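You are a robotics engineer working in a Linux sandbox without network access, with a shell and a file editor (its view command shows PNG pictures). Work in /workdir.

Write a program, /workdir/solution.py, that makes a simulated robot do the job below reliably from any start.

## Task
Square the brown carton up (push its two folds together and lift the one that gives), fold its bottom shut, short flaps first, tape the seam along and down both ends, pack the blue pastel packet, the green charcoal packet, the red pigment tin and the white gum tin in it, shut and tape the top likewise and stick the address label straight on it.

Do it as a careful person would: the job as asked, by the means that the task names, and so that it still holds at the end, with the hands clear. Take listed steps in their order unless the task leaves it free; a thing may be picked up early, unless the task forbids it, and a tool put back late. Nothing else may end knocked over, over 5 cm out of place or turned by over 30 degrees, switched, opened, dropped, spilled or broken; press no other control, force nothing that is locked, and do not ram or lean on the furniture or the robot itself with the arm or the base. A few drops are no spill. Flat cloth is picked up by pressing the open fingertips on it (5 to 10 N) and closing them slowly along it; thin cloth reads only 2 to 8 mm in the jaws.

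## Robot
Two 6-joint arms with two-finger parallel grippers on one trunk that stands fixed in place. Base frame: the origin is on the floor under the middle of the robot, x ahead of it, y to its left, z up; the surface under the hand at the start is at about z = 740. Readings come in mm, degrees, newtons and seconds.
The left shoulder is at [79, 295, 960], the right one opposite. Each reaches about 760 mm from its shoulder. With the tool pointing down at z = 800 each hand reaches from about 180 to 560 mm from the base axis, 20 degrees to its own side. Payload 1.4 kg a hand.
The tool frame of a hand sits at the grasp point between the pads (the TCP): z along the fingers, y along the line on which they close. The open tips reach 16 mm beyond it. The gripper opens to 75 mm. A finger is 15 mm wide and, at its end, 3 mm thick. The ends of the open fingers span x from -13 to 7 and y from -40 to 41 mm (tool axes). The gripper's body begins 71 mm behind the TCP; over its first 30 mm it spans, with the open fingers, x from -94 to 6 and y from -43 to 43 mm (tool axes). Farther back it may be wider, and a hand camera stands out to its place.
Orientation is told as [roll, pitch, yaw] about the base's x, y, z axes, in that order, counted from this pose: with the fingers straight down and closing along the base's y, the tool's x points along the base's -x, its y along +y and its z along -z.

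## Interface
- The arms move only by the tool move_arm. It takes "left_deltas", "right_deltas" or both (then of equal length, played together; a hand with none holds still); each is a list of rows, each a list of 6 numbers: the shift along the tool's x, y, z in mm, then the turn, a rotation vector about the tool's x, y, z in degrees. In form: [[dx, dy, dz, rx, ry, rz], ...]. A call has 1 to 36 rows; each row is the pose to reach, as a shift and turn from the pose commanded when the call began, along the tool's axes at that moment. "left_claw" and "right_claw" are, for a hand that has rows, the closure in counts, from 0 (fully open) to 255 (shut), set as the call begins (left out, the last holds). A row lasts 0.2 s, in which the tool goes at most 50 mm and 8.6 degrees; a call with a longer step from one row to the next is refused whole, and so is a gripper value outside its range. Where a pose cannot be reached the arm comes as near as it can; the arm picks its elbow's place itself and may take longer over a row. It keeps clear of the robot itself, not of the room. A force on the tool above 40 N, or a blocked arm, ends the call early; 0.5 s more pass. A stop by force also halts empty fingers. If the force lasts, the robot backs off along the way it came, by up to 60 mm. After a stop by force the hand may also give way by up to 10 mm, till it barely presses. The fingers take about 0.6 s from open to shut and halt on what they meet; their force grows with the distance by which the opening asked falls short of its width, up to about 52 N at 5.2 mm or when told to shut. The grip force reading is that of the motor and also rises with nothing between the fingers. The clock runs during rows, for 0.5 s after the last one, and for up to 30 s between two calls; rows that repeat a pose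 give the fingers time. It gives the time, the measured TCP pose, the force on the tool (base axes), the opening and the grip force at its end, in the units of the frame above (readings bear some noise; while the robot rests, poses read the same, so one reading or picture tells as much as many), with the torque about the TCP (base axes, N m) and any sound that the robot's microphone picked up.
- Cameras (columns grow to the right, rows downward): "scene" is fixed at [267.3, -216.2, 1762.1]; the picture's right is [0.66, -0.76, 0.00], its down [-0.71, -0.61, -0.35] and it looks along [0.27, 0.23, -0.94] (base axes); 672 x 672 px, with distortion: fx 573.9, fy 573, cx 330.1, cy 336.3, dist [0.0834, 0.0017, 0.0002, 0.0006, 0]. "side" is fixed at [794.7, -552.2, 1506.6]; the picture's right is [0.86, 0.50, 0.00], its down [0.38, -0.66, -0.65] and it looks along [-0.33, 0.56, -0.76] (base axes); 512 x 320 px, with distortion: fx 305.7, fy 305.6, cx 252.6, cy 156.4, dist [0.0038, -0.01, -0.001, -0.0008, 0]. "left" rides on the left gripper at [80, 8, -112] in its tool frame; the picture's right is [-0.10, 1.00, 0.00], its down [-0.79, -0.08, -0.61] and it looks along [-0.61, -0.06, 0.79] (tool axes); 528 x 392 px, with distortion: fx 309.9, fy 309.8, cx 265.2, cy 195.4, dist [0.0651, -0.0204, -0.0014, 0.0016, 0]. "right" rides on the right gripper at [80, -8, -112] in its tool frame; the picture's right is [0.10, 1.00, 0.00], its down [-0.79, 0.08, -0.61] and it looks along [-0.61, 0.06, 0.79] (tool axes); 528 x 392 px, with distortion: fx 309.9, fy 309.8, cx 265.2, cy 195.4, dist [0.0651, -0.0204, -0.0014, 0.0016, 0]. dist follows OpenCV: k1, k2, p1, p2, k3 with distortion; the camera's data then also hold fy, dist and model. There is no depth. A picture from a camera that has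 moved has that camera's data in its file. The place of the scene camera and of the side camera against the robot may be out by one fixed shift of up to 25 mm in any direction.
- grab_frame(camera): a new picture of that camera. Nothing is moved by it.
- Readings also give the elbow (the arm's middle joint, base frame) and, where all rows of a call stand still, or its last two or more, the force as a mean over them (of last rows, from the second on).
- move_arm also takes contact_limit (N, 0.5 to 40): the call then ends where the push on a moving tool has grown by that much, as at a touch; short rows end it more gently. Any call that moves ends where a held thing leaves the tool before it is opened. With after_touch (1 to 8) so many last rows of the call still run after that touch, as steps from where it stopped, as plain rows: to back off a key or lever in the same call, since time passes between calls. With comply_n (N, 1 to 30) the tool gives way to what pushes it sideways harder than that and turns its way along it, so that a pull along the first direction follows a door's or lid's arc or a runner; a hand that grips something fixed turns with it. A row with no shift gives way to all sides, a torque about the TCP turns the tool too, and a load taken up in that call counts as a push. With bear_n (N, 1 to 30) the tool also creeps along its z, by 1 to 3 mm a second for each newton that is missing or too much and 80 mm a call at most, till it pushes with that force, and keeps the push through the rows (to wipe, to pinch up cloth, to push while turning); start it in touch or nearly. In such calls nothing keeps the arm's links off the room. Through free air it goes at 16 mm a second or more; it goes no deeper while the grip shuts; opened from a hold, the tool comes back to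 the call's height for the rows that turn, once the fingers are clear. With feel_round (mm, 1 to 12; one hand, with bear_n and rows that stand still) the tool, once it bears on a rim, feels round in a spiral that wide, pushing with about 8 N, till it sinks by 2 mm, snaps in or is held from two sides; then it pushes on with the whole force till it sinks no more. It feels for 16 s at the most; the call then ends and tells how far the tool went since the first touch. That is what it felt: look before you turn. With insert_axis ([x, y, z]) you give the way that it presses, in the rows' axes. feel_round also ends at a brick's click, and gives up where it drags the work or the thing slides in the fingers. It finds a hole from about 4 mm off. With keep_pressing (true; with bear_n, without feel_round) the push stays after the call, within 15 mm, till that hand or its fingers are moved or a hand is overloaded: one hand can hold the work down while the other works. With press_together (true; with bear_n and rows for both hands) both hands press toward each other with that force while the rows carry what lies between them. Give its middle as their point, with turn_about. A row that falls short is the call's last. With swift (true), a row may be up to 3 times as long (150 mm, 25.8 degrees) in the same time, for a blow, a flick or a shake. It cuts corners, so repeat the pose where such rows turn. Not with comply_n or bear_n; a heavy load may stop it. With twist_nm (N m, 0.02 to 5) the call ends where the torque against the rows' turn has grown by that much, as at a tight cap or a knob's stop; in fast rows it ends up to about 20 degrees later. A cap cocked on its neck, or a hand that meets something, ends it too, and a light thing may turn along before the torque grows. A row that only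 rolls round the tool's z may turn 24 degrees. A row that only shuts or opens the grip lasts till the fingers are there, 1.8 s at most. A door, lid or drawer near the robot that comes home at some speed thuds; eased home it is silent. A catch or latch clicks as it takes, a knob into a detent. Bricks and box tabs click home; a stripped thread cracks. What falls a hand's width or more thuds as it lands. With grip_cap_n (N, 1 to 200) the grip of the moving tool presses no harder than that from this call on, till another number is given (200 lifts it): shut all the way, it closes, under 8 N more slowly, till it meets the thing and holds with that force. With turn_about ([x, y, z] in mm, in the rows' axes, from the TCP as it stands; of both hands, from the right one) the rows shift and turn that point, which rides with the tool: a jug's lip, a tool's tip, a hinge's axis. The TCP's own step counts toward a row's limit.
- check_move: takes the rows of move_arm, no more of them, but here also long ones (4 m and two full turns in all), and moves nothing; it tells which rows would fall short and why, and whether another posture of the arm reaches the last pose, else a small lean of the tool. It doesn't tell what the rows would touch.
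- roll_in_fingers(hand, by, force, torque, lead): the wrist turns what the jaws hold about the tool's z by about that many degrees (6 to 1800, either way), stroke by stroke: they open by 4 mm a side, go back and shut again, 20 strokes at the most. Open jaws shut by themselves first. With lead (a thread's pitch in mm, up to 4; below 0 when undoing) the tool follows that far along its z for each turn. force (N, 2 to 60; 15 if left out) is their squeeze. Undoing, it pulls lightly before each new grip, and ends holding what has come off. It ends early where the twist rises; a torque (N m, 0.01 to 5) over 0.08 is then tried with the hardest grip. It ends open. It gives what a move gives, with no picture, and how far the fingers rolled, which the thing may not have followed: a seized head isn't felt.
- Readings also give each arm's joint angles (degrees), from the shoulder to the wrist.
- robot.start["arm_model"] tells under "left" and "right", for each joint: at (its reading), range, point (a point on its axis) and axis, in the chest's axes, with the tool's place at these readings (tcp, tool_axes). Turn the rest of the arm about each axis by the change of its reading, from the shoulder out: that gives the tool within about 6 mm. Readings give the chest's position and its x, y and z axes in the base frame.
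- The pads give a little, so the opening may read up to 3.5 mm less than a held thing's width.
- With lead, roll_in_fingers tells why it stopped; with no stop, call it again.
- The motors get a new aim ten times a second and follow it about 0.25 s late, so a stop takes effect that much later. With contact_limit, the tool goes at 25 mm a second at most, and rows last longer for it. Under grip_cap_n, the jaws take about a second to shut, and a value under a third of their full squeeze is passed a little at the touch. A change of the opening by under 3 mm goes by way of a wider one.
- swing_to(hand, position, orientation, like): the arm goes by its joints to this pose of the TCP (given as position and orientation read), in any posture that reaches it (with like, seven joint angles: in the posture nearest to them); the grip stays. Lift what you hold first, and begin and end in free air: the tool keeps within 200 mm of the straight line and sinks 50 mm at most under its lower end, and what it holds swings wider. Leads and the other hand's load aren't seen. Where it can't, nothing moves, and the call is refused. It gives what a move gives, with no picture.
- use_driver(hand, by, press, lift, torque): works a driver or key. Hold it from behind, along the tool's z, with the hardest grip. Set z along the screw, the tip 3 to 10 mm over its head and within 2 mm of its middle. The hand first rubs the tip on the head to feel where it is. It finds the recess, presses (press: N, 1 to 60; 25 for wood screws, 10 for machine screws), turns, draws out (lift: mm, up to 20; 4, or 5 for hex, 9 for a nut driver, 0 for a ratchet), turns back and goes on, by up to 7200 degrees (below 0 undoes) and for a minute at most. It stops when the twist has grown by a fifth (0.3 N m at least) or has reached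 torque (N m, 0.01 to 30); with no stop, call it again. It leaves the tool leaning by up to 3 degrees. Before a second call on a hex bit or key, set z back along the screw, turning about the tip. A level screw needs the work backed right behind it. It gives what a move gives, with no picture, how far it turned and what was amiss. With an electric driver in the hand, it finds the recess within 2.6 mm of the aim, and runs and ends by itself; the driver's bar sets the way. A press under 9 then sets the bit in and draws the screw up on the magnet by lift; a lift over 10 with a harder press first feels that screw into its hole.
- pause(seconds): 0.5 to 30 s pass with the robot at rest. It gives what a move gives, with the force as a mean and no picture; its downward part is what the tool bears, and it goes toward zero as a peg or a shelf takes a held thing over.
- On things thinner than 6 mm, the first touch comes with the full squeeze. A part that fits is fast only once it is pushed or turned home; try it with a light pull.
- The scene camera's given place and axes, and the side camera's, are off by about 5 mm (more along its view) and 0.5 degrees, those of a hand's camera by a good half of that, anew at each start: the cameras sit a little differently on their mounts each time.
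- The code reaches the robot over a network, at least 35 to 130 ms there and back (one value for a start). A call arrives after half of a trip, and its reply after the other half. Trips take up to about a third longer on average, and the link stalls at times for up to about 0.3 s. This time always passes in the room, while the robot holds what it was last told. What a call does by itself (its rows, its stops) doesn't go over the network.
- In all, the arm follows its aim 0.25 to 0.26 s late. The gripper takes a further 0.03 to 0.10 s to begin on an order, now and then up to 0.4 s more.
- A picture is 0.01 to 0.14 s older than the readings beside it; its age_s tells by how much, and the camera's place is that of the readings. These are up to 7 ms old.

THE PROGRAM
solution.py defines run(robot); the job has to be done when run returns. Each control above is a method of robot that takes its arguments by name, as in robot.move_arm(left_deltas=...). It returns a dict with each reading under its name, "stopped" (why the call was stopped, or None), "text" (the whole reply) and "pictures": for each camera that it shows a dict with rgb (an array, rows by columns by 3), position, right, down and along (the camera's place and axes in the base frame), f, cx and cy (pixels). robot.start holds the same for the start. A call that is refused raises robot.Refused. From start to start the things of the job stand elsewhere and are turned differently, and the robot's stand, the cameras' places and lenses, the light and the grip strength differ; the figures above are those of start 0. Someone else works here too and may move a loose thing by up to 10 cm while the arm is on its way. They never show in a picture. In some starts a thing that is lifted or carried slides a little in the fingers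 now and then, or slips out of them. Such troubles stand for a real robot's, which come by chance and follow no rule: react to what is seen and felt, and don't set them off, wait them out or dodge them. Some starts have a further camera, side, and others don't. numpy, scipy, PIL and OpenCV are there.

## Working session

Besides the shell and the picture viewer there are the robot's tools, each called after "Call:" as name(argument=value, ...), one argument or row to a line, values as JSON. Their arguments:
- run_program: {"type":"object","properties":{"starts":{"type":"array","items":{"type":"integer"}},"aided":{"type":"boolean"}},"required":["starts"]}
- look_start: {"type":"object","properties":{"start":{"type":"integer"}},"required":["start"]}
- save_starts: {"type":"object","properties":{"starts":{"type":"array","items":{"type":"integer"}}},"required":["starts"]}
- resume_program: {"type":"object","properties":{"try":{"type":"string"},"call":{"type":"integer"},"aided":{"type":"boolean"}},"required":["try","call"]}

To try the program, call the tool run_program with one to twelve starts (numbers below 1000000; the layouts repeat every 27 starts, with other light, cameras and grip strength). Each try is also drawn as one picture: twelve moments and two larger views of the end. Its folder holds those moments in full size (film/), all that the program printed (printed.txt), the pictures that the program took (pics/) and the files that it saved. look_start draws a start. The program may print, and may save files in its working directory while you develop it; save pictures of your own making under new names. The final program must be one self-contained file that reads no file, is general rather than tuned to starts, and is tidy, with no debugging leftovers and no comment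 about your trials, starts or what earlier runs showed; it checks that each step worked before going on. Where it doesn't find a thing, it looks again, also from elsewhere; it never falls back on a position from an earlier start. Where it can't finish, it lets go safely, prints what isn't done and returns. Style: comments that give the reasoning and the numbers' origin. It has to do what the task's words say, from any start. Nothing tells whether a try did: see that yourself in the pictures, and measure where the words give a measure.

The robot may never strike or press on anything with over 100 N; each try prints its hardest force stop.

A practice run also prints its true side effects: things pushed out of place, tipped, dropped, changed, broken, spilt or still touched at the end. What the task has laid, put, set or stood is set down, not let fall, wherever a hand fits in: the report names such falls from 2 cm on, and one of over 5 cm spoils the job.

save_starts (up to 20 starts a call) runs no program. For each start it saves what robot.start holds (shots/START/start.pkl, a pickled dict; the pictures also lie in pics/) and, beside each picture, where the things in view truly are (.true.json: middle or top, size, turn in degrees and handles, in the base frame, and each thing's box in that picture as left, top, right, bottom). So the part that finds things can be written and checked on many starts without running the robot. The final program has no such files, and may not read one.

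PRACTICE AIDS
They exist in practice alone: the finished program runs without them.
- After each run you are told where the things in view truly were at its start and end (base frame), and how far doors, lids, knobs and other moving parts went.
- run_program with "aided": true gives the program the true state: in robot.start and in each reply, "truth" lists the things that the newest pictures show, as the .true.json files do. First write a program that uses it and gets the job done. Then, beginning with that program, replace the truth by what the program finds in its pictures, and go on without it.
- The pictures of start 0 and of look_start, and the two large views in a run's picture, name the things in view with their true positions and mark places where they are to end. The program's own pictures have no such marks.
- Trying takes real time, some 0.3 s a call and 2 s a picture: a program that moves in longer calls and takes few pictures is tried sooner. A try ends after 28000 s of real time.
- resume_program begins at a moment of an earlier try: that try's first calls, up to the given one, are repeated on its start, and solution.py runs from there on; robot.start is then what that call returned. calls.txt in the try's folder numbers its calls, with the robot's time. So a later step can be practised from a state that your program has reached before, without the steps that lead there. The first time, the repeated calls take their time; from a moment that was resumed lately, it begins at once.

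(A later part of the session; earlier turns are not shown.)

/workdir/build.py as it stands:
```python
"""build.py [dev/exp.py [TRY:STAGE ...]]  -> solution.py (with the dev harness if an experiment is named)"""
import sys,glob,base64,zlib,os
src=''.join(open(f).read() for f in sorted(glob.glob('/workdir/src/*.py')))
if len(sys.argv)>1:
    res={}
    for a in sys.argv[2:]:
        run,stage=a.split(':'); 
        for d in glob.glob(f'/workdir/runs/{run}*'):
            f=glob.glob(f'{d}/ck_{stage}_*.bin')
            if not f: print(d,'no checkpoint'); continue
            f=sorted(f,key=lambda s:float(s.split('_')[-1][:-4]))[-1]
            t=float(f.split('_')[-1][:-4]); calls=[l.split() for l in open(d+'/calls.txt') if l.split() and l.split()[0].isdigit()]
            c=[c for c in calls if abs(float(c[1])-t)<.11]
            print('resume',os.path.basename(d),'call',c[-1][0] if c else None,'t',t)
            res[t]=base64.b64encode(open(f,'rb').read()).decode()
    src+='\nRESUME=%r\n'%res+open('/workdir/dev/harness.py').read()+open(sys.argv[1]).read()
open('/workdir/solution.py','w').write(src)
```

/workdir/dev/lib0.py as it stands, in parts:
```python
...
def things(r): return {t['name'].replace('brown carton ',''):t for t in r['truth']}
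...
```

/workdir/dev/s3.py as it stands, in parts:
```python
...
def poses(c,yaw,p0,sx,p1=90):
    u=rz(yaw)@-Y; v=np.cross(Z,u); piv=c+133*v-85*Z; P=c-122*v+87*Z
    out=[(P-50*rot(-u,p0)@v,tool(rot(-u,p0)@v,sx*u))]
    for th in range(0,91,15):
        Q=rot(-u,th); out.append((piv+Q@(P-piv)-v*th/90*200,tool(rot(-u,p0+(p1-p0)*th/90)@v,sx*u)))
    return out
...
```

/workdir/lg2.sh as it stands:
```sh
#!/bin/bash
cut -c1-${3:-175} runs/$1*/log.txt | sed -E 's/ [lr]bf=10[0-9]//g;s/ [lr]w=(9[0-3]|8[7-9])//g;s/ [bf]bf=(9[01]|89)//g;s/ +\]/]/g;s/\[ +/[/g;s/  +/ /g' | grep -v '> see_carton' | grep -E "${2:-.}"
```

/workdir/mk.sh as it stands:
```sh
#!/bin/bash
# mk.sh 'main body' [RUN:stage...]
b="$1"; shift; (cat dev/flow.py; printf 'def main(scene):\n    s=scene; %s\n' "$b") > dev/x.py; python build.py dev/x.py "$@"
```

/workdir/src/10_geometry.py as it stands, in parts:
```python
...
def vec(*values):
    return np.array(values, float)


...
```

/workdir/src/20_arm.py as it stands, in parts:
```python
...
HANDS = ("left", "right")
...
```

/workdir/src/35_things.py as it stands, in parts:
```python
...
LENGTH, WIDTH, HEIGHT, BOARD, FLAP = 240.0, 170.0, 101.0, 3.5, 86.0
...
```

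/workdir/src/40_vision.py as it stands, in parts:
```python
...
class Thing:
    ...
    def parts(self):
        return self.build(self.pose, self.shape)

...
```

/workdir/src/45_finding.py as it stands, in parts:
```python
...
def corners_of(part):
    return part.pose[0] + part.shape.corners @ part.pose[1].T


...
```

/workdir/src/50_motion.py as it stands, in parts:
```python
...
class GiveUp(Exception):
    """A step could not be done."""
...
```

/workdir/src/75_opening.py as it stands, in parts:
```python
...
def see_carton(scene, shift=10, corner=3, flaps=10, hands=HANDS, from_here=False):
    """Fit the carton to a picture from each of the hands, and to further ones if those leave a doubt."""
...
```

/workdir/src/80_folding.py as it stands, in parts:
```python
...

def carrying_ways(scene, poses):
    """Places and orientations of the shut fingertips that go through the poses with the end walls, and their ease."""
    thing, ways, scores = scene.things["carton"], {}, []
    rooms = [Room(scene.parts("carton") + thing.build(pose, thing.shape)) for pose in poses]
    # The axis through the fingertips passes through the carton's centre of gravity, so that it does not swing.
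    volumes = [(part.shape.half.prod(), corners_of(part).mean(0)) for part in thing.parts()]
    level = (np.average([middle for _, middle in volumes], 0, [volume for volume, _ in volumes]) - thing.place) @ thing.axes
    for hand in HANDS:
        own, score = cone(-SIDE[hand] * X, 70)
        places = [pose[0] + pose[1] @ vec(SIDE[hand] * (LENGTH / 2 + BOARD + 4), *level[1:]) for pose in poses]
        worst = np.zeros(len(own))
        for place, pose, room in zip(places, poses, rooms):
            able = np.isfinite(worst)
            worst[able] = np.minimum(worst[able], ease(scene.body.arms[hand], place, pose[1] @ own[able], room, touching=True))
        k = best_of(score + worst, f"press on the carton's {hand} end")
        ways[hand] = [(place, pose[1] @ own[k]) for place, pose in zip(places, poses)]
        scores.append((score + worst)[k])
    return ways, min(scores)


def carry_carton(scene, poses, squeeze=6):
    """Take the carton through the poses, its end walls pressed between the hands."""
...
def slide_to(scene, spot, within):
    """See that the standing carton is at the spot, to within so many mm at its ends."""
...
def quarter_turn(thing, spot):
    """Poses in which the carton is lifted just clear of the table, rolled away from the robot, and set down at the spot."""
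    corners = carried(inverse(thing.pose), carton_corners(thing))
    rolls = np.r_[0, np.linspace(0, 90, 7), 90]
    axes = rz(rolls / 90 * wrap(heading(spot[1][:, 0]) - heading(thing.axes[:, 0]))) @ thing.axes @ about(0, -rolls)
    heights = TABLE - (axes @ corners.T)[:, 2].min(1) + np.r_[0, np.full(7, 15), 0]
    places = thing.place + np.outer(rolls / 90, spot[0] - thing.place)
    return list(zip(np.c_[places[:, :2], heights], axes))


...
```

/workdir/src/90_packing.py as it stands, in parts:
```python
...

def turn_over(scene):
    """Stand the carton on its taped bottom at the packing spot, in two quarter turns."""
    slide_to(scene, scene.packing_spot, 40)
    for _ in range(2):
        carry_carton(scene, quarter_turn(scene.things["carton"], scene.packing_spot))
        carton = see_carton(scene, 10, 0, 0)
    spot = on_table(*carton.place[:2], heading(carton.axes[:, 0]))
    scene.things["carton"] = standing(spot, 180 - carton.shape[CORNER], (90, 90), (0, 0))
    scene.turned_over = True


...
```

```bash
cd /workdir && python - <<'E'
import re
p='src/80_folding.py'; s=open(p).read()
s=s.replace('''    # The axis through the fingertips passes through the carton's centre of gravity, so that it does not swing.
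    volumes = [(part.shape.half.prod(), corners_of(part).mean(0)) for part in thing.parts()]
    level = (np.average([middle for _, middle in volumes], 0, [volume for volume, _ in volumes]) - thing.place) @ thing.axes
''','''    # The carton can swing on the fingertips as on a spindle.  They press above its centre of gravity,
    # as it will stand in the end, so that its weight helps to bring it there.
    volumes = [(part.shape.half.prod(), corners_of(part).mean(0)) for part in thing.parts()]
    level = (np.average([middle for _, middle in volumes], 0, [volume for volume, _ in volumes]) - thing.place) @ thing.axes
    level = np.clip(level + 50 * (poses[-1][1][2] - poses[0][1][2] * (poses[0][1][2] @ poses[-1][1][2])), -TIP_FIELD, TIP_FIELD)
''')
s=s.replace('''def carrying_ways(''','''# How far from the middle of an end wall the fingertips may press: 13 mm are left to its edges.
TIP_FIELD = vec(0, WIDTH, HEIGHT) / 2 - 13


def carrying_ways(''',1)
s=s.replace('np.full(7, 15)','np.full(7, 20)')
open(p,'w').write(s)
p='src/90_packing.py'; s=open(p).read()
s=s.replace('''def turn_over(scene):
    """Stand the carton on its taped bottom at the packing spot, in two quarter turns."""
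    slide_to(scene, scene.packing_spot, 40)
    for _ in range(2):
        carry_carton(scene, quarter_turn(scene.things["carton"], scene.packing_spot))
        carton = see_carton(scene, 10, 0, 0)
''','''def roll_over(scene):
    """Give the carton a quarter turn, and again if it is then seen to lie as before."""
    for _ in range(3):
        before = scene.things["carton"]
        carry_carton(scene, quarter_turn(before, scene.packing_spot))
        try:
            return see_carton(scene, 10, 0, 0)
        except GiveUp:
            scene.things["carton"] = before
            see_carton(scene, 25, 0, 0)
    raise GiveUp("the carton did not roll over")


def turn_over(scene):
    """Stand the carton on its taped bottom at the packing spot."""
    slide_to(scene, scene.packing_spot, 40)
    roll_over(scene)
    carton = roll_over(scene)
''')
open(p,'w').write(s)
E
cat src/70_goods*
```

```text
# ---------------------------------------------------------------- sliding things over the table

# Of cardboard or tin on the table, as the hands feel it.
TABLE_FRICTION = 0.4


def drag_ways(scene, name, tips, target):
    """For each hand, the places and orientations of its fingertips as they slide a thing to the target pose."""
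    thing, ways = scene.things[name], {}
    poses = list(zip(*poses_between(thing.pose, target, 3)))
    for hand, tip in tips.items():
        places = [carried(pose, tip)[0] for pose in poses]
        rooms = [scene.parts(name) + thing.build(pose, thing.shape) for pose in poses]
        if len(tips) == 2:
            for room, place, pose in zip(rooms, places, poses):
                far = carried(pose, tips[other(hand)])[0]
                room.append(fence((place + far) / 2, far - place))
        ways[hand] = list(zip(places, steer(scene.body.arms[hand], places, map(Room, rooms), [cone(-Z, 70)] * 3)))
    return ways


def drag(scene, name, tips, target, press):
    """Slide a thing to the target pose by shut fingertips that press on it at tips (its own axes)."""
    body, ways = scene.body, drag_ways(scene, name, tips, target)
    above = {hand: Goal(way[0][0] + 45 * Z, way[0][1]) for hand, way in ways.items()}
    body.travel({**dict.fromkeys(HANDS, ASIDE), **above}, scene.room(), dict.fromkeys(tips, 75))
    before = scene.things[name].pose
    if not scene.confirm(name, *tips):
        raise GiveUp(f"the {name} was no longer in its place")
    shift = scene.things[name].place - before[0]
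    body.move({hand: Goal(way[0][0] + shift + 15 * Z) for hand, way in ways.items()}, dict.fromkeys(tips, 0), rows=5)
    body.settle(*tips)
    body.move({hand: [Goal(way[0][0] + shift + 3 * Z), Goal(way[0][0] + shift, None, -press * Z)]
               for hand, way in ways.items()}, rows=3)
    pushes = {hand: TABLE_FRICTION * (press + 0.7) * unit(way[-1][0] - way[0][0] + 1e-6) - press * Z
              for hand, way in ways.items()}
    body.move({hand: [Goal(way[0][0] + shift, None, pushes[hand]), *[Goal(*key, pushes[hand]) for key in way[1:]],
                      Goal(*way[-1], -press * Z)] for hand, way in ways.items()}, step=8, rows=3)
    # The lean of the soft arms is taken back before they lift, or they would flick the thing on.
    ends = {hand: body.pose(hand)[0] for hand in tips}
    body.move({hand: [Goal(ends[hand], None, -press * Z), Goal(ends[hand] + 4 * Z), Goal(ends[hand] + 50 * Z)]
               for hand in tips}, rows=2)
    moved = np.mean([ends[hand] - way[-1][0] for hand, way in ways.items()], 0) * vec(1, 1, 0)
    scene.things[name] = Thing(scene.things[name].build, (target[0] + moved, target[1]), scene.things[name].shape)
    for hand in tips:
        body.grip(hand, 75)
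    scene.confirm(name, *tips)


# ---------------------------------------------------------------- handling the goods

# Firm enough for things of about 1 N, and a good deal less than the jaws' full squeeze on a cardboard packet.
GOODS_GRIP = 22


def extent(name):
    """Length, width and height of one of the goods."""
    return 2 * resting(GOODS[name]).parts()[0].shape.half


def foot(name):
    """Points round the foot of one of the goods, in its own axes."""
    ring = rz(np.arange(0, 360, 22.5))[:, :, 0]
    return (ring if "tin" in name else ring / np.abs(ring).max(1)[:, None]) * extent(name) / 2


def grasps(name):
    """Poses of the fingertips on one of the goods (own axes), and the hand's lean in each."""
    yaw, lean = grid(np.arange(0, 360, 5 if "tin" in name else 180), np.arange(-60, 61, 3))
    axes, (c, s), height = rz(yaw) @ about(1, lean) @ DOWN, cs(np.abs(lean)), extent(name)[2]
    # The ends of the pads are to lie on the sides, over the middle, with the tips 5 mm clear of the table.
    # At a great lean the camera comes down to the table, and the grasp has to be higher.
    level = np.max([0 * s + height - 26, 5 + 7 * s, np.minimum(82 * s - 136 * c + 38, height - 6)], 0)
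    return (9 * axes[:, :, 2] * vec(1, 1, 0) + np.outer(level, Z), axes), np.abs(lean)


def jaws_for(name):
    return min(75, extent(name)[1] + 24)


def grasp_merits(scene, hand, name, pose=None):
    poses, lean = grasps(name)
    places, axes = chained(pose or scene.things[name].pose, poses)
    scores = [ease(scene.body.arms[hand], places + up * Z, axes, scene.room(name), jaws_for(name)) for up in (0, 55)]
    return np.min(scores, 0) - (lean / 45) ** 2


def check_hold(scene, hand, name):
    # The pads give, so the opening reads up to 3.5 mm less than the width.
    if not -7 < scene.body.opening(hand) - extent(name)[1] < 3:
        raise GiveUp(f"the {name} is not in the fingers")


def take(scene, hand, name, suits=0):
    """Pick one of the goods up with the best grasp that suits what follows.  Gives the grasp."""
    body, poses = scene.body, grasps(name)[0]
    k = best_of(grasp_merits(scene, hand, name) + suits, f"take the {name}")
    grasp = poses[0][k], poses[1][k]
    place, axes = chained(scene.things[name].pose, grasp)
    body.travel({other(hand): ASIDE, hand: Goal(place + 55 * Z, axes)}, scene.room(), {hand: jaws_for(name)})
    if not scene.confirm(name, hand):
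        raise GiveUp(f"the {name} was no longer in its place")
    place, axes = chained(scene.things[name].pose, grasp)
    body.move({hand: Goal(place + 38 * Z, axes)}, rows=2)
    body.settle(hand)
    body.move({hand: Goal(place)}, step=9)
    body.grip(hand, 0, rows=5, grip_cap_n=GOODS_GRIP)
    outline = np.vstack([foot(name), foot(name) + extent(name)[2] * Z])
    body.arms[hand].held = np.c_[carried(inverse(grasp), outline) + TIP, np.ones(len(outline))]
    body.move({hand: Goal(place + 16 * Z)}, step=8)
    check_hold(scene, hand, name)
    return grasp


def set_down(scene, hand, name, pose, grasp):
    """Lower what the hand holds to the pose, let it go and draw the fingers up clear of it."""
    body = scene.body
    place, axes = chained(pose, grasp)
    body.move({hand: Goal(place + 12 * Z, axes)}, step=15)
    body.settle(hand)
    body.move({hand: Goal(place - Z, axes, -Z)}, step=5)
    check_hold(scene, hand, name)
    body.grip(hand, extent(name)[1] + 12)
    body.arms[hand].held = NOTHING
    scene.things[name] = Thing(GOODS[name], pose)
    body.move({hand: Goal(place + 45 * Z)}, step=12)


def parking_merit(scene, name, pose):
    """Above 0 where one of the goods is out of the carton's way and the left hand can take it from straight above."""
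    points = carried(pose, foot(name))
    from_things = free_plan([corners_of(part) for part in scene.parts(name, "carton")])(points).min(-1)
    from_zones = free_plan(carton_zones(scene), scene.edges)(points).min(-1)
    reach = norm((pose[0] - shoulder("left"))[..., :2])
    # The upright hand has to get down beside the open carton.  That can wait till the first goods are out of the way.
    hand = carried(pose, foot(name) * (52 / extent(name)[0] * 2 if "tin" in name else vec(210, 96, 0) / extent(name)))
    beside = free_plan([carried(scene.packing_spot, FOOTPRINT)])(hand).min(-1).clip(min=0 if scene.turned_over else 21)
    return np.min([(from_things - 16) / 20, (from_zones - 18) / 20, (beside - 20) / 20, (470 - reach) / 30, (reach - 250) / 30], 0)


def shift_good(scene, hand, name):
    """Carry one of the goods to a parking place or, with the right hand, to where the left one can take over."""
    body, arm, old = scene.body, scene.body.arms[hand], scene.things[name]
    grasp = take(scene, hand, name)
    poses = on_table(*grid(np.arange(220, 640, 10.0), np.arange(-50, 520, 10.0), np.arange(0, 360, 15.0)))
    if hand == "left":
        # Filling the table from its left edge leaves the most room for the others.
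        spare, liking = parking_merit(scene, name, poses), poses[0][:, 1] / 400
    else:
        gap = free_plan([corners_of(part) for part in scene.parts(name)], scene.edges)
        spare = (gap(carried(poses, foot(name))).min(-1) - 10) / 20
        liking = -norm((poses[0] - shoulder("left"))[:, :2]).clip(min=470) / 60
    places, axes = chained(poses, grasp)
    q, margin = arm.joints(places, axes)
    merit = np.where((spare > 0) & (margin > 2), 2 * spare.clip(max=1) + liking, -np.inf)
    merit -= np.abs(q - body.q(hand)).max(1) / 150
    best = np.argsort(-merit)[:1500]
    held, arm.held = arm.held, NOTHING
    scores = merit[best] + np.min([ease(arm, places[best] + up * Z, axes[best], scene.room(name), jaws_for(name))
                                   for up in (0, 45)], 0)
    arm.held = held
    if not np.isfinite(scores).any():
        set_down(scene, hand, name, old.pose, grasp)
        raise GiveUp(f"there was no room to put the {name} aside")
    k = best[np.argmax(scores)]
    body.carry_low(hand, Goal(places[k], axes[k]), scene.room(name))
    set_down(scene, hand, name, (poses[0][k], poses[1][k]), grasp)


def draw_near(scene, name):
    """Slide one of the goods by the shortest clear line to where a hand can grasp it."""
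    thing = scene.things[name]
    gap = free_plan([corners_of(part) for part in scene.parts(name)], scene.edges)
    now = gap(carried(thing.pose, foot(name))).min()
    for length, hand, bend in zip(*grid(np.arange(30, 200, 20), HANDS, [0, 25, -25, 50, -50, 80, -80])):
        way = rz(heading(shoulder(hand) - thing.place) + bend)[:, 0]
        target, short = (thing.place + length * way, thing.axes), (thing.place + (length - 15) * way, thing.axes)
        if (gap(carried(poses_between(thing.pose, target, 12), foot(name))).min() > min(now - 3, 12)
                and min(grasp_merits(scene, hand, name, pose).max() for pose in (target, short)) > -2.5):
            # Pressed well behind its middle, a tin is further from tipping forward.
            tips = {hand: (extent(name)[2] * Z - 10 * way @ thing.axes)[None]}
            try:
                drag_ways(scene, name, tips, target)
            except GiveUp:
                continue
            return drag(scene, name, tips, target, 4.5)
    raise GiveUp(f"the {name} is out of reach")


def park(scene, name):
    """See that one of the goods lies ready for packing, out of the carton's way."""
    for _ in range(4):
        if parking_merit(scene, name, scene.things[name].pose) > -0.25:
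            return
        # What the right hand takes has to be picked up once more, so the left one may strain a little further.
        merits = [grasp_merits(scene, hand, name).max() - 1.0 * (hand == "right") for hand in HANDS]
        if np.isfinite(merits).any():
            shift_good(scene, HANDS[np.argmax(merits)], name)
        else:
            draw_near(scene, name)
    raise GiveUp(f"the {name} could not be put aside")
```

```bash
cd /workdir && python - <<'E'
p='src/80_folding.py'; s=open(p).read()
a=s.index("    # The carton can swing"); b=s.index("    for hand in HANDS:\n        own, score")
s=s[:a]+'''    # The carton can swing on the fingertips as on a spindle.  They press through its centre of gravity or,
    # if it is to roll, toward the side that is to come up, so that its weight helps.
    volumes = [(part.shape.half.prod(), corners_of(part).mean(0)) for part in thing.parts()]
    centre = (np.average([middle for _, middle in volumes], 0, [volume for volume, _ in volumes]) - thing.place) @ thing.axes
    up, final_up = poses[0][1][2], poses[-1][1][2]
    level = (centre + 50 * (final_up - up * (up @ final_up)))[1:].clip(-TIP_FIELD, TIP_FIELD)
'''+s[b:]
s=s.replace("*level[1:])","*level)").replace("TIP_FIELD = vec(0, WIDTH, HEIGHT)","TIP_FIELD = vec(WIDTH, HEIGHT)")
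open(p,'w').write(s)
E
./mk.sh "s.body.wait(0.6); s.things['carton'].shape[5:]=90; stages(s,*FIRST,*SECOND)" 047:taped
```

```text
resume 047_start5 call 370 t 545.5
```

Call:
resume_program(
  try="047_start5",
  call=369,
  aided=true,
)

```text
start 5: the program ran to its end; ended at 1063 s after 482 calls; force stops 0; side effects: none; picture: runs/052_start5/film.png
truly, at the start (base frame, mm): brown carton middle [515.0, -101.0, 742.0], turned -89.0 degrees; blue pastel packet middle [484.0, 115.0, 752.0], turned 65.0 degrees; brown carton inside top [470.0, -102.0, 828.0], turned -89.0 degrees; green charcoal packet middle [400.0, 133.0, 751.0], turned 95.0 degrees; red pigment tin middle [655.0, 101.0, 761.0], turned -96.0 degrees; white gum tin middle [640.0, 170.0, 758.0], turned -20.0 degrees; address label middle [763.0, 154.0, 815.0], turned -55.0 degrees; brown carton left bottom flap middle [425.0, -67.0, 749.0], turned to 0.0 degrees (shut 90.0, open 0.0); brown carton front bottom flap middle [421.0, -102.0, 742.0], turned to 0.0 degrees (shut 90.0, open 0.0); brown carton back bottom flap middle [423.0, -272.0, 752.0], turned to 0.0 degrees (shut 90.0, open 0.0); brown carton left wall middle [515.0, -66.0, 749.0], turned to 2.0 degrees (shut 90.0, open 0.0); brown carton right bottom flap middle [427.0, -307.0, 745.0], turned to -0.0 degrees (shut 90.0, open 0.0); brown carton back wall middle [517.0, -271.0, 752.0], turned to 178.0 degrees (shut 90.0, open 0.0); brown carton right wall middle [517.0, -306.0, 745.0], turned to 2.0 degrees (shut 90.0, open 0.0); brown carton left top flap middle [604.0, -65.0, 749.0], turned to 0.0 degrees (shut 90.0, open 0.0); brown carton front top flap middle [609.0, -100.0, 742.0], turned to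 0.0 degrees (shut 90.0, open 0.0)
truly, at the end (base frame, mm): brown carton middle [533.0, 2.0, 792.0], turned -40.0 degrees; blue pastel packet middle [501.0, -42.0, 759.0], turned 141.0 degrees; red pigment tin middle [491.0, -34.0, 792.0], turned -136.0 degrees; address label middle [763.0, 154.0, 815.0], turned -55.0 degrees; red tape gun middle [546.0, -564.0, 769.0], turned 27.0 degrees
truly, parts that move: brown carton left bottom flap turns from 90 (shut) to 0 (open) degrees: 0 at the start, 0 to 101.4 on the way, 89.7 at the end; brown carton front bottom flap turns from 90 (shut) to 0 (open) degrees: 0 at the start, 0 to 90.6 on the way, 90 at the end; brown carton back bottom flap turns from 90 (shut) to 0 (open) degrees: 0 at the start, 0 to 90.6 on the way, 90 at the end; brown carton left wall turns from 90 (shut) to 0 (open) degrees: 2 at the start, 2 to 91.4 on the way, 91.4 at the end; brown carton right bottom flap turns from 90 (shut) to 0 (open) degrees: -0 at the start, -0 to 100.6 on the way, 89.7 at the end; brown carton back wall turns from 90 (shut) to 0 (open) degrees: 178 at the start, 88.6 to 178 on the way, 88.6 at the end; brown carton right wall turns from 90 (shut) to 0 (open) degrees: 2 at the start, 2 to 91.4 on the way, 91.4 at the end; brown carton left top flap turns from 90 (shut) to 0 (open) degrees: 0 at the start, 0 to 159.1 on the way, 96.2 at the end
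```

```bash
cd /workdir && cat runs/052*/printed.txt; ./lg2.sh 052 '^[0-9.]+ (>|!|fit|==|heard|STOP|blue|green|red|white)' 150 | tail -70
```

```text
546.9 > turn_over
546.9 > carry_carton
574.5 fit 2 share 0.58 [457.6 100.7 876.5] -93.0 moved [-2.4 6.9 0.] [91.7 0. 0. 0. 0. 90. 90. 90. 90.]
574.5 > carry_carton
598.9 fit 2 share 0.76 [453.8 88.4 828.5] -94.0 moved [-6.2 -5.4 0.] [91.7 0. 0. 0. 0. 90. 90. 90. 90.]
598.9 > carry_carton
632.8 fit 2 share 0.61 [455.4 88.1 792.2] -89.4 moved [-4.6 -5.8 0.] [91.7 0. 0. 0. 0. 90. 90. 90. 90.]
632.8 == checkpoint over
632.8 > pack blue packet
637.0 fit 1 share 0.91 [492.7 371.4 740.] 75.9 moved [2.7 1.4 0.] 
651.8 fit 1 share 0.62 [456.4 91.5 794.] -89.0 moved [1. 3.5 0.] [88.3 90. 90. 90. 90. 2.2 -2.2 2.3 0.]
672.4 fit 1 share 0.88 [495.7 84.8 747.] 92.3 moved [6.2 -3.3 -0.] 
672.4 blue packet ([485.0, 82.0, 763.0], 92.0, 1, 0) [7.4 39.1 -47.]
672.4 > pack green packet
676.5 fit 1 share 0.88 [461. 477.8 740.] -178.4 moved [1. -2.2 0.] 
692.1 fit 1 share 0.66 [460.5 93.6 794.] -88.3 moved [4.2 2.1 0.] [88.3 90. 90. 90. 90. 4.3 0.8 0.9 0.]
712.8 fit 1 share 0.59 [430. 88.6 746.1] 91.9 moved [0.3 -0.1 -0.9] 
712.8 green packet ([417.0, 85.0, 760.0], 92.0, 0, 0) [4.2 -30.7 -47.9]
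712.8 > pack red tin
712.8 > shift_good left red tin
720.3 fit 1 share 0.78 [456.9 264.6 740.] 75.0 moved [-3.1 -5.4 0.] 
745.4 fit 1 share 0.81 [452.2 492.4 740.] 120.0 moved [2.2 2.4 0.] 
764.8 fit 1 share 0.58 [463.8 93.8 794.] -88.1 moved [3.3 0.1 0.] [88.3 90. 90. 90. 90. 1.8 1.7 2.3 0.]
783.7 fit 1 share 0.66 [503.4 93.2 764.8] -88.1 moved [1.4 2.2 -6.2] 
783.7 red tin ([490.0, 94.0, 792.0], 177.0, 0, 0) [1.8 39.5 -29.2]
783.7 > pack white tin
787.8 fit 1 share 0.78 [417.8 407.9 740.] 0.0 moved [-2.2 -2.1 0.] 
805.9 fit 1 share 0.62 [467.2 92.3 794.] -86.3 moved [3.3 -1.5 0.] [88.3 90. 90. 90. 90. 1.7 0.1 0.8 0.]
823.4 fit 1 share 0.85 [434.2 85.3 762.9] -86.3 moved [-2.6 -1. -6.1] 
823.4 white tin ([418.0, 84.0, 787.0], -106.0, 0, 0) [4.9 -33.4 -31.1]
823.4 == checkpoint packed
823.4 > carry_carton
850.1 fit 2 share 0.54 [458. -39.6 794.] -90.2 moved [-2. -7.3 0.] [89. 90. 90. 90. 90. 1.7 0.1 0.8 0.]
850.1 > crease
890.5 fit 2 share 0.71 [462. -34.5 794.] -90.3 moved [4. 5.1 0.] [88.5 90. 90. 90. 90. 0.1 102. -0.3 95.7]
890.5 == checkpoint short2
890.5 > carry_carton
914.7 fit 2 share 0.69 [489.4 -63. 794.] -40.3 moved [-0.6 2. 0.] [88.6 90. 90. 90. 90. 0.1 102. -0.3 95.7]
914.7 == checkpoint slid2
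914.7 > crease
953.0 fit 2 share 0.55 [491.2 -63.9 794.] -40.4 moved [1.8 -0.9 0.] [88.6 90. 90. 90. 90. 46.9 100.4 51. 93.4]
953.0 == checkpoint long2
953.0 > tape_seam
953.0 > take_gun
957.0 fit 1 share 0.68 [705.5 -538.9 769.] 28.9 moved [2.6 -4.1 0.] 
975.1 > true_grasp
979.7 fit 2 share 0.56 [673.6 -214.3 1106.8] 177.6 moved [0. 0. 0.] [2.6 0.3 3.7 1.3 0.9 -1.]
986.8 fit 2 share 0.71 [488.8 -62.8 794.] -40.1 moved [-2.4 1.1 0.] [88.6 90. 90. 90. 90. 49.7 101.2 50.3 96.3]
1004.3 heard rip
1006.0 heard rip
1010.4 heard rip
1014.5 heard rip, rip
1014.5 > side_hold
1029.6 heard rip
1031.3 heard rip
1033.6 heard rip
1035.1 heard rip
1036.6 heard rip
1038.3 heard snap
1050.8 > put_gun
1062.2 fit 1 share 0.75 [710.5 -543.2 769.] 27.0 moved [5. -4.3 0.] 
1062.2 == checkpoint taped2
```

View /workdir/runs/052_start5/film.png

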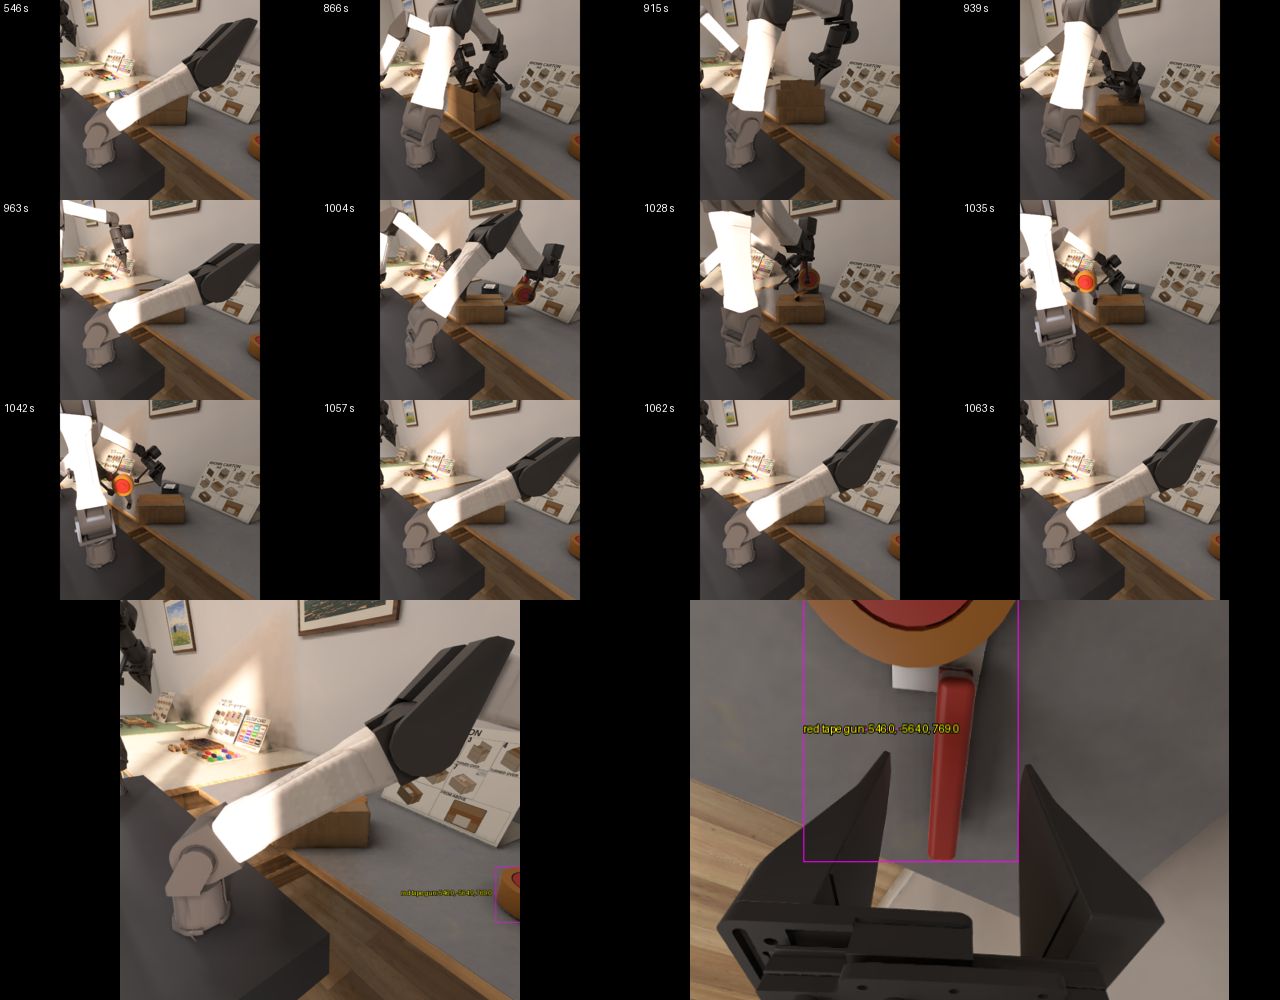

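```bash
cd /workdir && cat src/35_things* src/60_scene* src/30_shapes*
```

```text
# The carton's own axes: x along the long walls, y from the front wall to the back wall, z from the
# bottom to the top.  The sizes are inner ones, as the walls hinge at their inner faces.
LENGTH, WIDTH, HEIGHT, BOARD, FLAP = 240.0, 170.0, 101.0, 3.5, 86.0
FLAT_CORNER = 2.0


def carton_side(length, hinge, slit):
    half = length / 2
    return (block(-half, half, -BOARD / 2, BOARD / 2, -hinge, hinge), hinge,
            block(slit - half, half - slit, -BOARD / 2, BOARD / 2, 0, FLAP))


# Front, right, back, left.  The short flaps hinge one board lower, so that the long ones lie on them.
SIDES = [carton_side(LENGTH, HEIGHT / 2, 4), carton_side(WIDTH, HEIGHT / 2 - BOARD, 3)] * 2
CORNER, BOTTOM, TOP = 0, slice(1, 5), slice(5, 9)


def carton_parts(pose, shape):
    """shape: the angle between the front and left walls, then the folds of the bottom and the top flaps."""
    corner = shape[CORNER]
    end = WIDTH / 2 * vec(*cs(corner), 0)
    walls = ((-end, 0), (LENGTH / 2 * X, corner), (end, 180), (-LENGTH / 2 * X, 180 + corner))
    parts = []
    for (middle, angle), (wall, hinge, flap), bottom, top in zip(walls, SIDES, shape[BOTTOM], shape[TOP]):
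        R = rz(angle)
        frame = chained(pose, (middle - BOARD / 2 * R[:, 1], R))
        parts += [Part(wall, frame, "brown"),
                  Part(flap, chained(frame, (-hinge * Z, about(0, bottom + 180))), "brown"),
                  Part(flap, chained(frame, (hinge * Z, about(0, -top))), "brown")]
    return parts


def lying_carton_parts(pose, shape):
    """The carton on its front wall.  The pose is that wall's middle on the table, x toward the right fold."""
    upright = chained(pose, (BOARD * Z, about(0, 90)))
    return carton_parts(chained(upright, (WIDTH / 2 * vec(*cs(shape[CORNER]), 0), np.eye(3))), shape)


def rigid(*pieces):
    """The build function of a thing made of fixed (shape, colour) pieces."""
    return lambda pose, shape: [Part(piece, pose, colour) for piece, colour in pieces]


# The goods, each from the middle of its foot; x runs along a packet.
GOODS = {"blue packet": rigid((block(-50, 50, -27, 27, 0, 24), "blue")),
         "green packet": rigid((block(-55, 55, -17, 17, 0, 22), "green")),
         "red tin": rigid((drum(0, 0, 24, 0, 42), None), (drum(0, 0, 24, 35, 42), "red"),
                          (drum(0, 0, 19, 41.8, 42.2), "white")),
         "white tin": rigid((drum(0, 0, 21, 0, 36), "pale"), (drum(0, 0, 21, 35.6, 36), "white"))}
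# The tape gun, from the middle of its roller: x from the handle to the nose, z up as it lies on its side.
gun_parts = rigid((block(-295, -168, 23, 44, -14.5, 14.5), "red"), (drum(-107, 60.5, 54, -24, 24), "orange"),
                  (drum(-107, 60.5, 37, 24, 24.4), "red"), (drum(-107, 60.5, 37, -24.4, -24), "red"),
                  (drum(0, 0, 11, 25, 25.4), "black"), (drum(0, 0, 11, -25.4, -25), "black"),
                  (block(-60, 12, -12, 30, -26, 26), None), (block(-185, -160, 40, 80, -29, -20), None))
GUN_HEIGHT = 29
# What shows only when the gun is held up: the steel plate on which it lies, and the tape round the roller.
gun_underside_parts = rigid((Prism([(-183, 15), (0, -6), (4, 2), (-75, 77), (-183, 77)], -29, -26), "pale"),
                            (Prism([(-53, 60), (-10.5, -6.5), (-5, -11.5), (3, -12), (10, -7), (12, 2)], -24, 24), "orange"))
# The label from its middle, and the feeder from the middle of its foot; y runs from the label's free end.
LABEL = block(-38, 38, -57, 57, -0.3, 0.3)
label_parts = rigid((LABEL, "white"))
feeder_parts = rigid((block(-58, 58, -50, 58, 0, 74), "black"), (block(-38, 38, -83, 31, 74.7, 75.3), "white"))
LABEL_ON_FEEDER = (vec(0, -26, 75), np.eye(3))
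# The instruction card is found by a strip along its lower edge, from which it leans back by 30 degrees.
card_foot_parts = rigid((block(-210, 210, 0, 50, 0, 2), "white"))


def card_parts(pose, shape):
    return [Part(block(-215, 215, -3, 30, 0, 305), chained(pose, (ORIGIN, about(0, -30))), None)]


# ---------------------------------------------------------------- looking

# Joint angles at which an arm waits out of the way, over its own end of the table.
ASIDE = vec(-50, -12, 95, 55, 90, 0)
ORIENTATIONS = cone(-Z, 95, 13000)[0]


def patch(x, y, depth, breadth):
    """A grid of points on the table."""
    return vec(*[(x + i * depth / 2, y + j * breadth / 2, TABLE + 20) for i in (-1, 0, 1) for j in (-1, -0.3, 0.3, 1)])


# Until the things are found, the hands keep out of all the space that they might fill.
UNKNOWN_ROOM = Room([fixed(block(150, 1200, -900, 900, 0, 810)), fixed(block(500, 1200, -300, 500, 0, 830)),
                     fixed(block(640, 1200, -900, 900, 0, 1020))])
CARTON_AREA, GUN_AREA = patch(430, -200, 330, 520), patch(450, -530, 380, 200)
NEAR_GOODS_AREA, FAR_GOODS_AREA = patch(400, 170, 320, 520), patch(620, 100, 300, 460)


def resting(build, height=0, shape=()):
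    return Thing(build, ((TABLE + height) * Z, np.eye(3)), shape)


# What is searched for: a sample of the thing, and the headings that it may have.
SOUGHT = {"carton": (resting(lying_carton_parts, 0, [FLAT_CORNER] + [0] * 8), np.arange(-150, -29, 4)),
          "gun": (resting(gun_parts, GUN_HEIGHT), np.arange(-60, 90, 5)),
          "label": (resting(label_parts, 75), np.arange(-175, 0, 6)),
          **{name: (resting(build), np.arange(0, 180, 10) if "packet" in name else [0]) for name, build in GOODS.items()}}


def sliding(thing, shift, turn):
    """The spread of a thing that can only slide and turn on the table."""
    return np.r_[shift, shift, 0, 0, 0, turn, np.zeros(len(thing.shape))]


class Scene:
    """The robot and all that it knows of the table."""

    def __init__(self, robot):
        self.body = Body(robot)
        self.eyes = Eyes(self.body.arms)
        self.things = {}
        self.turned_over = False
        self.packed = {}            # the goods that are in the carton, with their places in its axes
        self.edges = None           # x of the table's front edge, y of its left edge
        self.rng = np.random.default_rng(0)
        self.first_views = {hand: self.view_of(hand, robot.start) for hand in HANDS}

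    def parts(self, *without):
        return [part for name, thing in self.things.items() if name not in without for part in thing.parts()]

    def room(self, *without):
        return Room(self.parts(*without))

    def view_of(self, hand, reply):
        body = self.body
        # The other arm is masked out, but not what it holds.
        bare = copy(body.arms[other(hand)])
        bare.held = NOTHING
        return View(reply["pictures"][hand], body.arms[hand], body.q(hand), body.opening(hand), bare.balls(body.q(other(hand))))

    def picture(self, hand):
        return self.view_of(hand, self.body.robot.grab_frame(camera=hand))

    def vantage(self, hand, points, room, distances=(230, 420), unlike=()):
        """A free posture, not far off, from which the camera sees the points, and differently from earlier views."""
        body, lens, n = self.body, self.first_views[hand], len(ORIENTATIONS)
        arm, axes = body.arms[hand], ORIENTATIONS @ MOUNT[hand][1]
        # The lower half of the picture is mostly filled by the fingers.
        sight = apply(axes, unit(self.rng.uniform((-0.3, -0.4, 1), (0.3, -0.05, 1), (n, 3))))
        eye = points.mean(0) - sight * self.rng.uniform(*distances, (n, 1))
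        q, margin = arm.joints(eye + apply(ORIENTATIONS, arm.point - MOUNT[hand][0]), ORIENTATIONS)
        q, eye, axes, sight = (a[(margin > 4) & (sight[:, 2] < -0.45)] for a in (q, eye, axes, sight))
        seen = lens.shows(*lens.project((ORIGIN, np.eye(3)), (points - eye[:, None]) @ axes))
        merit = -0.5 * sight[:, 2] - np.abs(q - body.drives[hand].aim).max(1) / 250
        if unlike:
            merit += np.min([norm(sight - unit(points.mean(0) - self.eyes.camera(view)[0])).clip(max=0.7)
                             + (norm((q - view.q)[:, :5]) / 60 + 2 * (view.hand != hand)).clip(max=1.3)
                             for view in unlike], 0)
        free = body.gap_function(hand, room, body.drives[other(hand)].aim)
        others = body.arms[other(hand)].balls(body.q(other(hand)))
        best = np.argsort(-merit - 3 * seen.mean(1))[:500]
        best = best[free(q[best]) > 30][:120]
        if not len(best):
            raise GiveUp(f"the {hand} hand finds no place to look from")
        rays = points[:, None] + np.linspace(0.12, 0.9, 14)[:, None] * (eye[best, None, None] - points[:, None])
        clear = (room.gaps(rays, 0).min(-1) > 6) & (ball_gap((rays, np.zeros(14)), others) > 10)
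        return q[best[np.argmax(merit[best] + 3 * (seen[best] & clear).mean(1))]]

    def look(self, hand, points, room=None, **wishes):
        room = room or self.room()
        for tries_left in (2, 1, 0):
            try:
                self.body.travel({hand: self.vantage(hand, points, room, **wishes)}, room)
                return self.picture(hand)
            except GiveUp:
                if not tries_left:
                    raise

    def step_aside(self, *hands):
        self.body.travel({hand: ASIDE for hand in hands}, self.room())

    def search(self, name, views, learn=False, spread=(7, 5)):
        """Search the whole table for a thing, and note where it is.  False if the views do not show it."""
        sample, yaws = SOUGHT[name]
        spread = sliding(sample, spread[0], spread[1] * (len(yaws) > 1))
        for guess, score in candidates(self.eyes, views, sample, yaws, self.edges, self.parts(name)):
            found = self.eyes.fit(guess, views, spread, learn) if score > 0.3 else guess
            if found.share > 0.48:
                self.things[name] = found
                return True
        return False

    def hunt(self, name, views, areas, room=None, **wishes):
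        """Search the views for a thing, then further ones of the (hand, area)s till it shows."""
        for hand, area in [*areas, (None, None)]:
            if self.search(name, views, **wishes):
                return
            if hand:
                self.body.travel({other(hand): ASIDE}, room or self.room())
                views.append(self.look(hand, area, room, distances=(280, 480), unlike=views))
        raise GiveUp(f"the {name} was not found")

    def confirm(self, name, *hands):
        """Take a thing's place anew from where the hands are.  False if it had to be found elsewhere."""
        old, views = self.things[name], [self.picture(hand) for hand in hands]
        found = self.eyes.fit(old, views, sliding(old, 5, 4 * (len(SOUGHT[name][1]) > 1)))
        if found.share > 0.5 and norm(found.place - old.place) < 14:
            self.things[name] = found
            return True
        corners = np.vstack([corners_of(part) for part in old.parts()])
        around = patch(*corners.mean(0)[:2], *(np.ptp(corners, axis=0)[:2] + 160))
        views.append(self.look(hands[-1], around, unlike=views))
        self.hunt(name, views, [(hands[0], around), ("left", NEAR_GOODS_AREA), ("left", FAR_GOODS_AREA),
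                                ("right", CARTON_AREA), ("right", GUN_AREA)])
        return False


def survey(scene):
    """Find everything, from postures that differ enough to tell the arms' errors as well."""
    views = list(scene.first_views.values())
    for hand, areas in (("right", [CARTON_AREA] * 3 + [FAR_GOODS_AREA, CARTON_AREA, CARTON_AREA, GUN_AREA, GUN_AREA]),
                        ("left", [NEAR_GOODS_AREA, FAR_GOODS_AREA] * 2 + [CARTON_AREA] * 4)):
        scene.body.travel({other(hand): ASIDE}, UNKNOWN_ROOM)
        for area in areas:
            views.append(scene.look(hand, area, UNKNOWN_ROOM, distances=(330, 520), unlike=views))
    interpret(scene, views)


def interpret(scene, views):
    eyes, things = scene.eyes, scene.things
    # The flat carton is large enough to be found while the cameras' poses are still some degrees off.
    scene.edges = table_edges(eyes, views)[0] + 15, 600
    scene.hunt("carton", views, [("left", CARTON_AREA), ("right", CARTON_AREA)], UNKNOWN_ROOM, learn=True, spread=(20, 5))
    scene.edges = table_edges(eyes, views)
    scene.hunt("gun", views, [("right", GUN_AREA)] * 2, UNKNOWN_ROOM, learn=True)
    # Sunlight on the table can look as white as the card, so only the back right is searched for it.
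    back_right = scene.edges[0] + 330, 80
    foot, _ = next(candidates(eyes, views, resting(card_foot_parts), np.arange(-111, -68, 3), back_right, scene.parts()))
    things["card"] = Thing(card_parts, foot.pose)
    elsewhere = [("left", FAR_GOODS_AREA), ("left", NEAR_GOODS_AREA), ("right", FAR_GOODS_AREA), ("right", CARTON_AREA)]
    scene.hunt("label", views, elsewhere, UNKNOWN_ROOM, learn=True)
    things["feeder"] = Thing(feeder_parts, chained(things["label"].pose, inverse(LABEL_ON_FEEDER)))
    for name in GOODS:
        scene.hunt(name, views, elsewhere, UNKNOWN_ROOM)
    things["carton"] = eyes.fit(things["carton"], views, sliding(things["carton"], 5, 2))


# ---------------------------------------------------------------- shapes

class Prism:
    """A convex outline (anticlockwise) drawn out along z."""

    def __init__(self, outline, z0, z1):
        a = np.array(outline, float)
        n = len(a)
        side = unit(np.roll(a, -1, 0) - a)
        self.corners = np.vstack([np.c_[a, np.full(n, z0)], np.c_[a, np.full(n, z1)]])
        self.normals = np.vstack([np.c_[side[:, 1], -side[:, 0], np.zeros(n)], -Z, Z])
        self.offsets = (self.normals @ self.corners.T).max(1)
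        i = np.arange(n)
        j = (i + 1) % n
        # Each edge: its two corners and its two faces.
        self.edges = np.vstack([np.c_[i, j, i, np.full(n, n)], np.c_[i + n, j + n, i, np.full(n, n + 1)],
                                np.c_[j, j + n, i, j]])
        low, high = self.corners.min(0), self.corners.max(0)
        self.middle, self.half = (low + high) / 2, (high - low) / 2
        self.thin = self.half.min() < 3

    def hides(self, eye, points):
        """Which of the points (own axes) lie behind this body or in it, seen from the eye."""
        gap = self.offsets - 0.3 - self.normals @ eye
        rate = (points - eye) @ self.normals.T
        t = gap / np.where(np.abs(rate) < 1e-9, 1e-9, rate)
        return np.where(rate < 0, t, 0).max(1) < np.where(rate >= 0, t, 1).min(1).clip(max=1)


def block(x0, x1, y0, y1, z0, z1):
    return Prism([(x0, y0), (x1, y0), (x1, y1), (x0, y1)], z0, z1)


def drum(x, y, radius, z0, z1):
    c, s = cs(np.arange(0, 360, 15))
    return Prism(np.c_[x + radius * c, y + radius * s], z0, z1)


# A part without a colour is only kept clear of, not looked for.
Part = namedtuple("Part", "shape pose colour")
```

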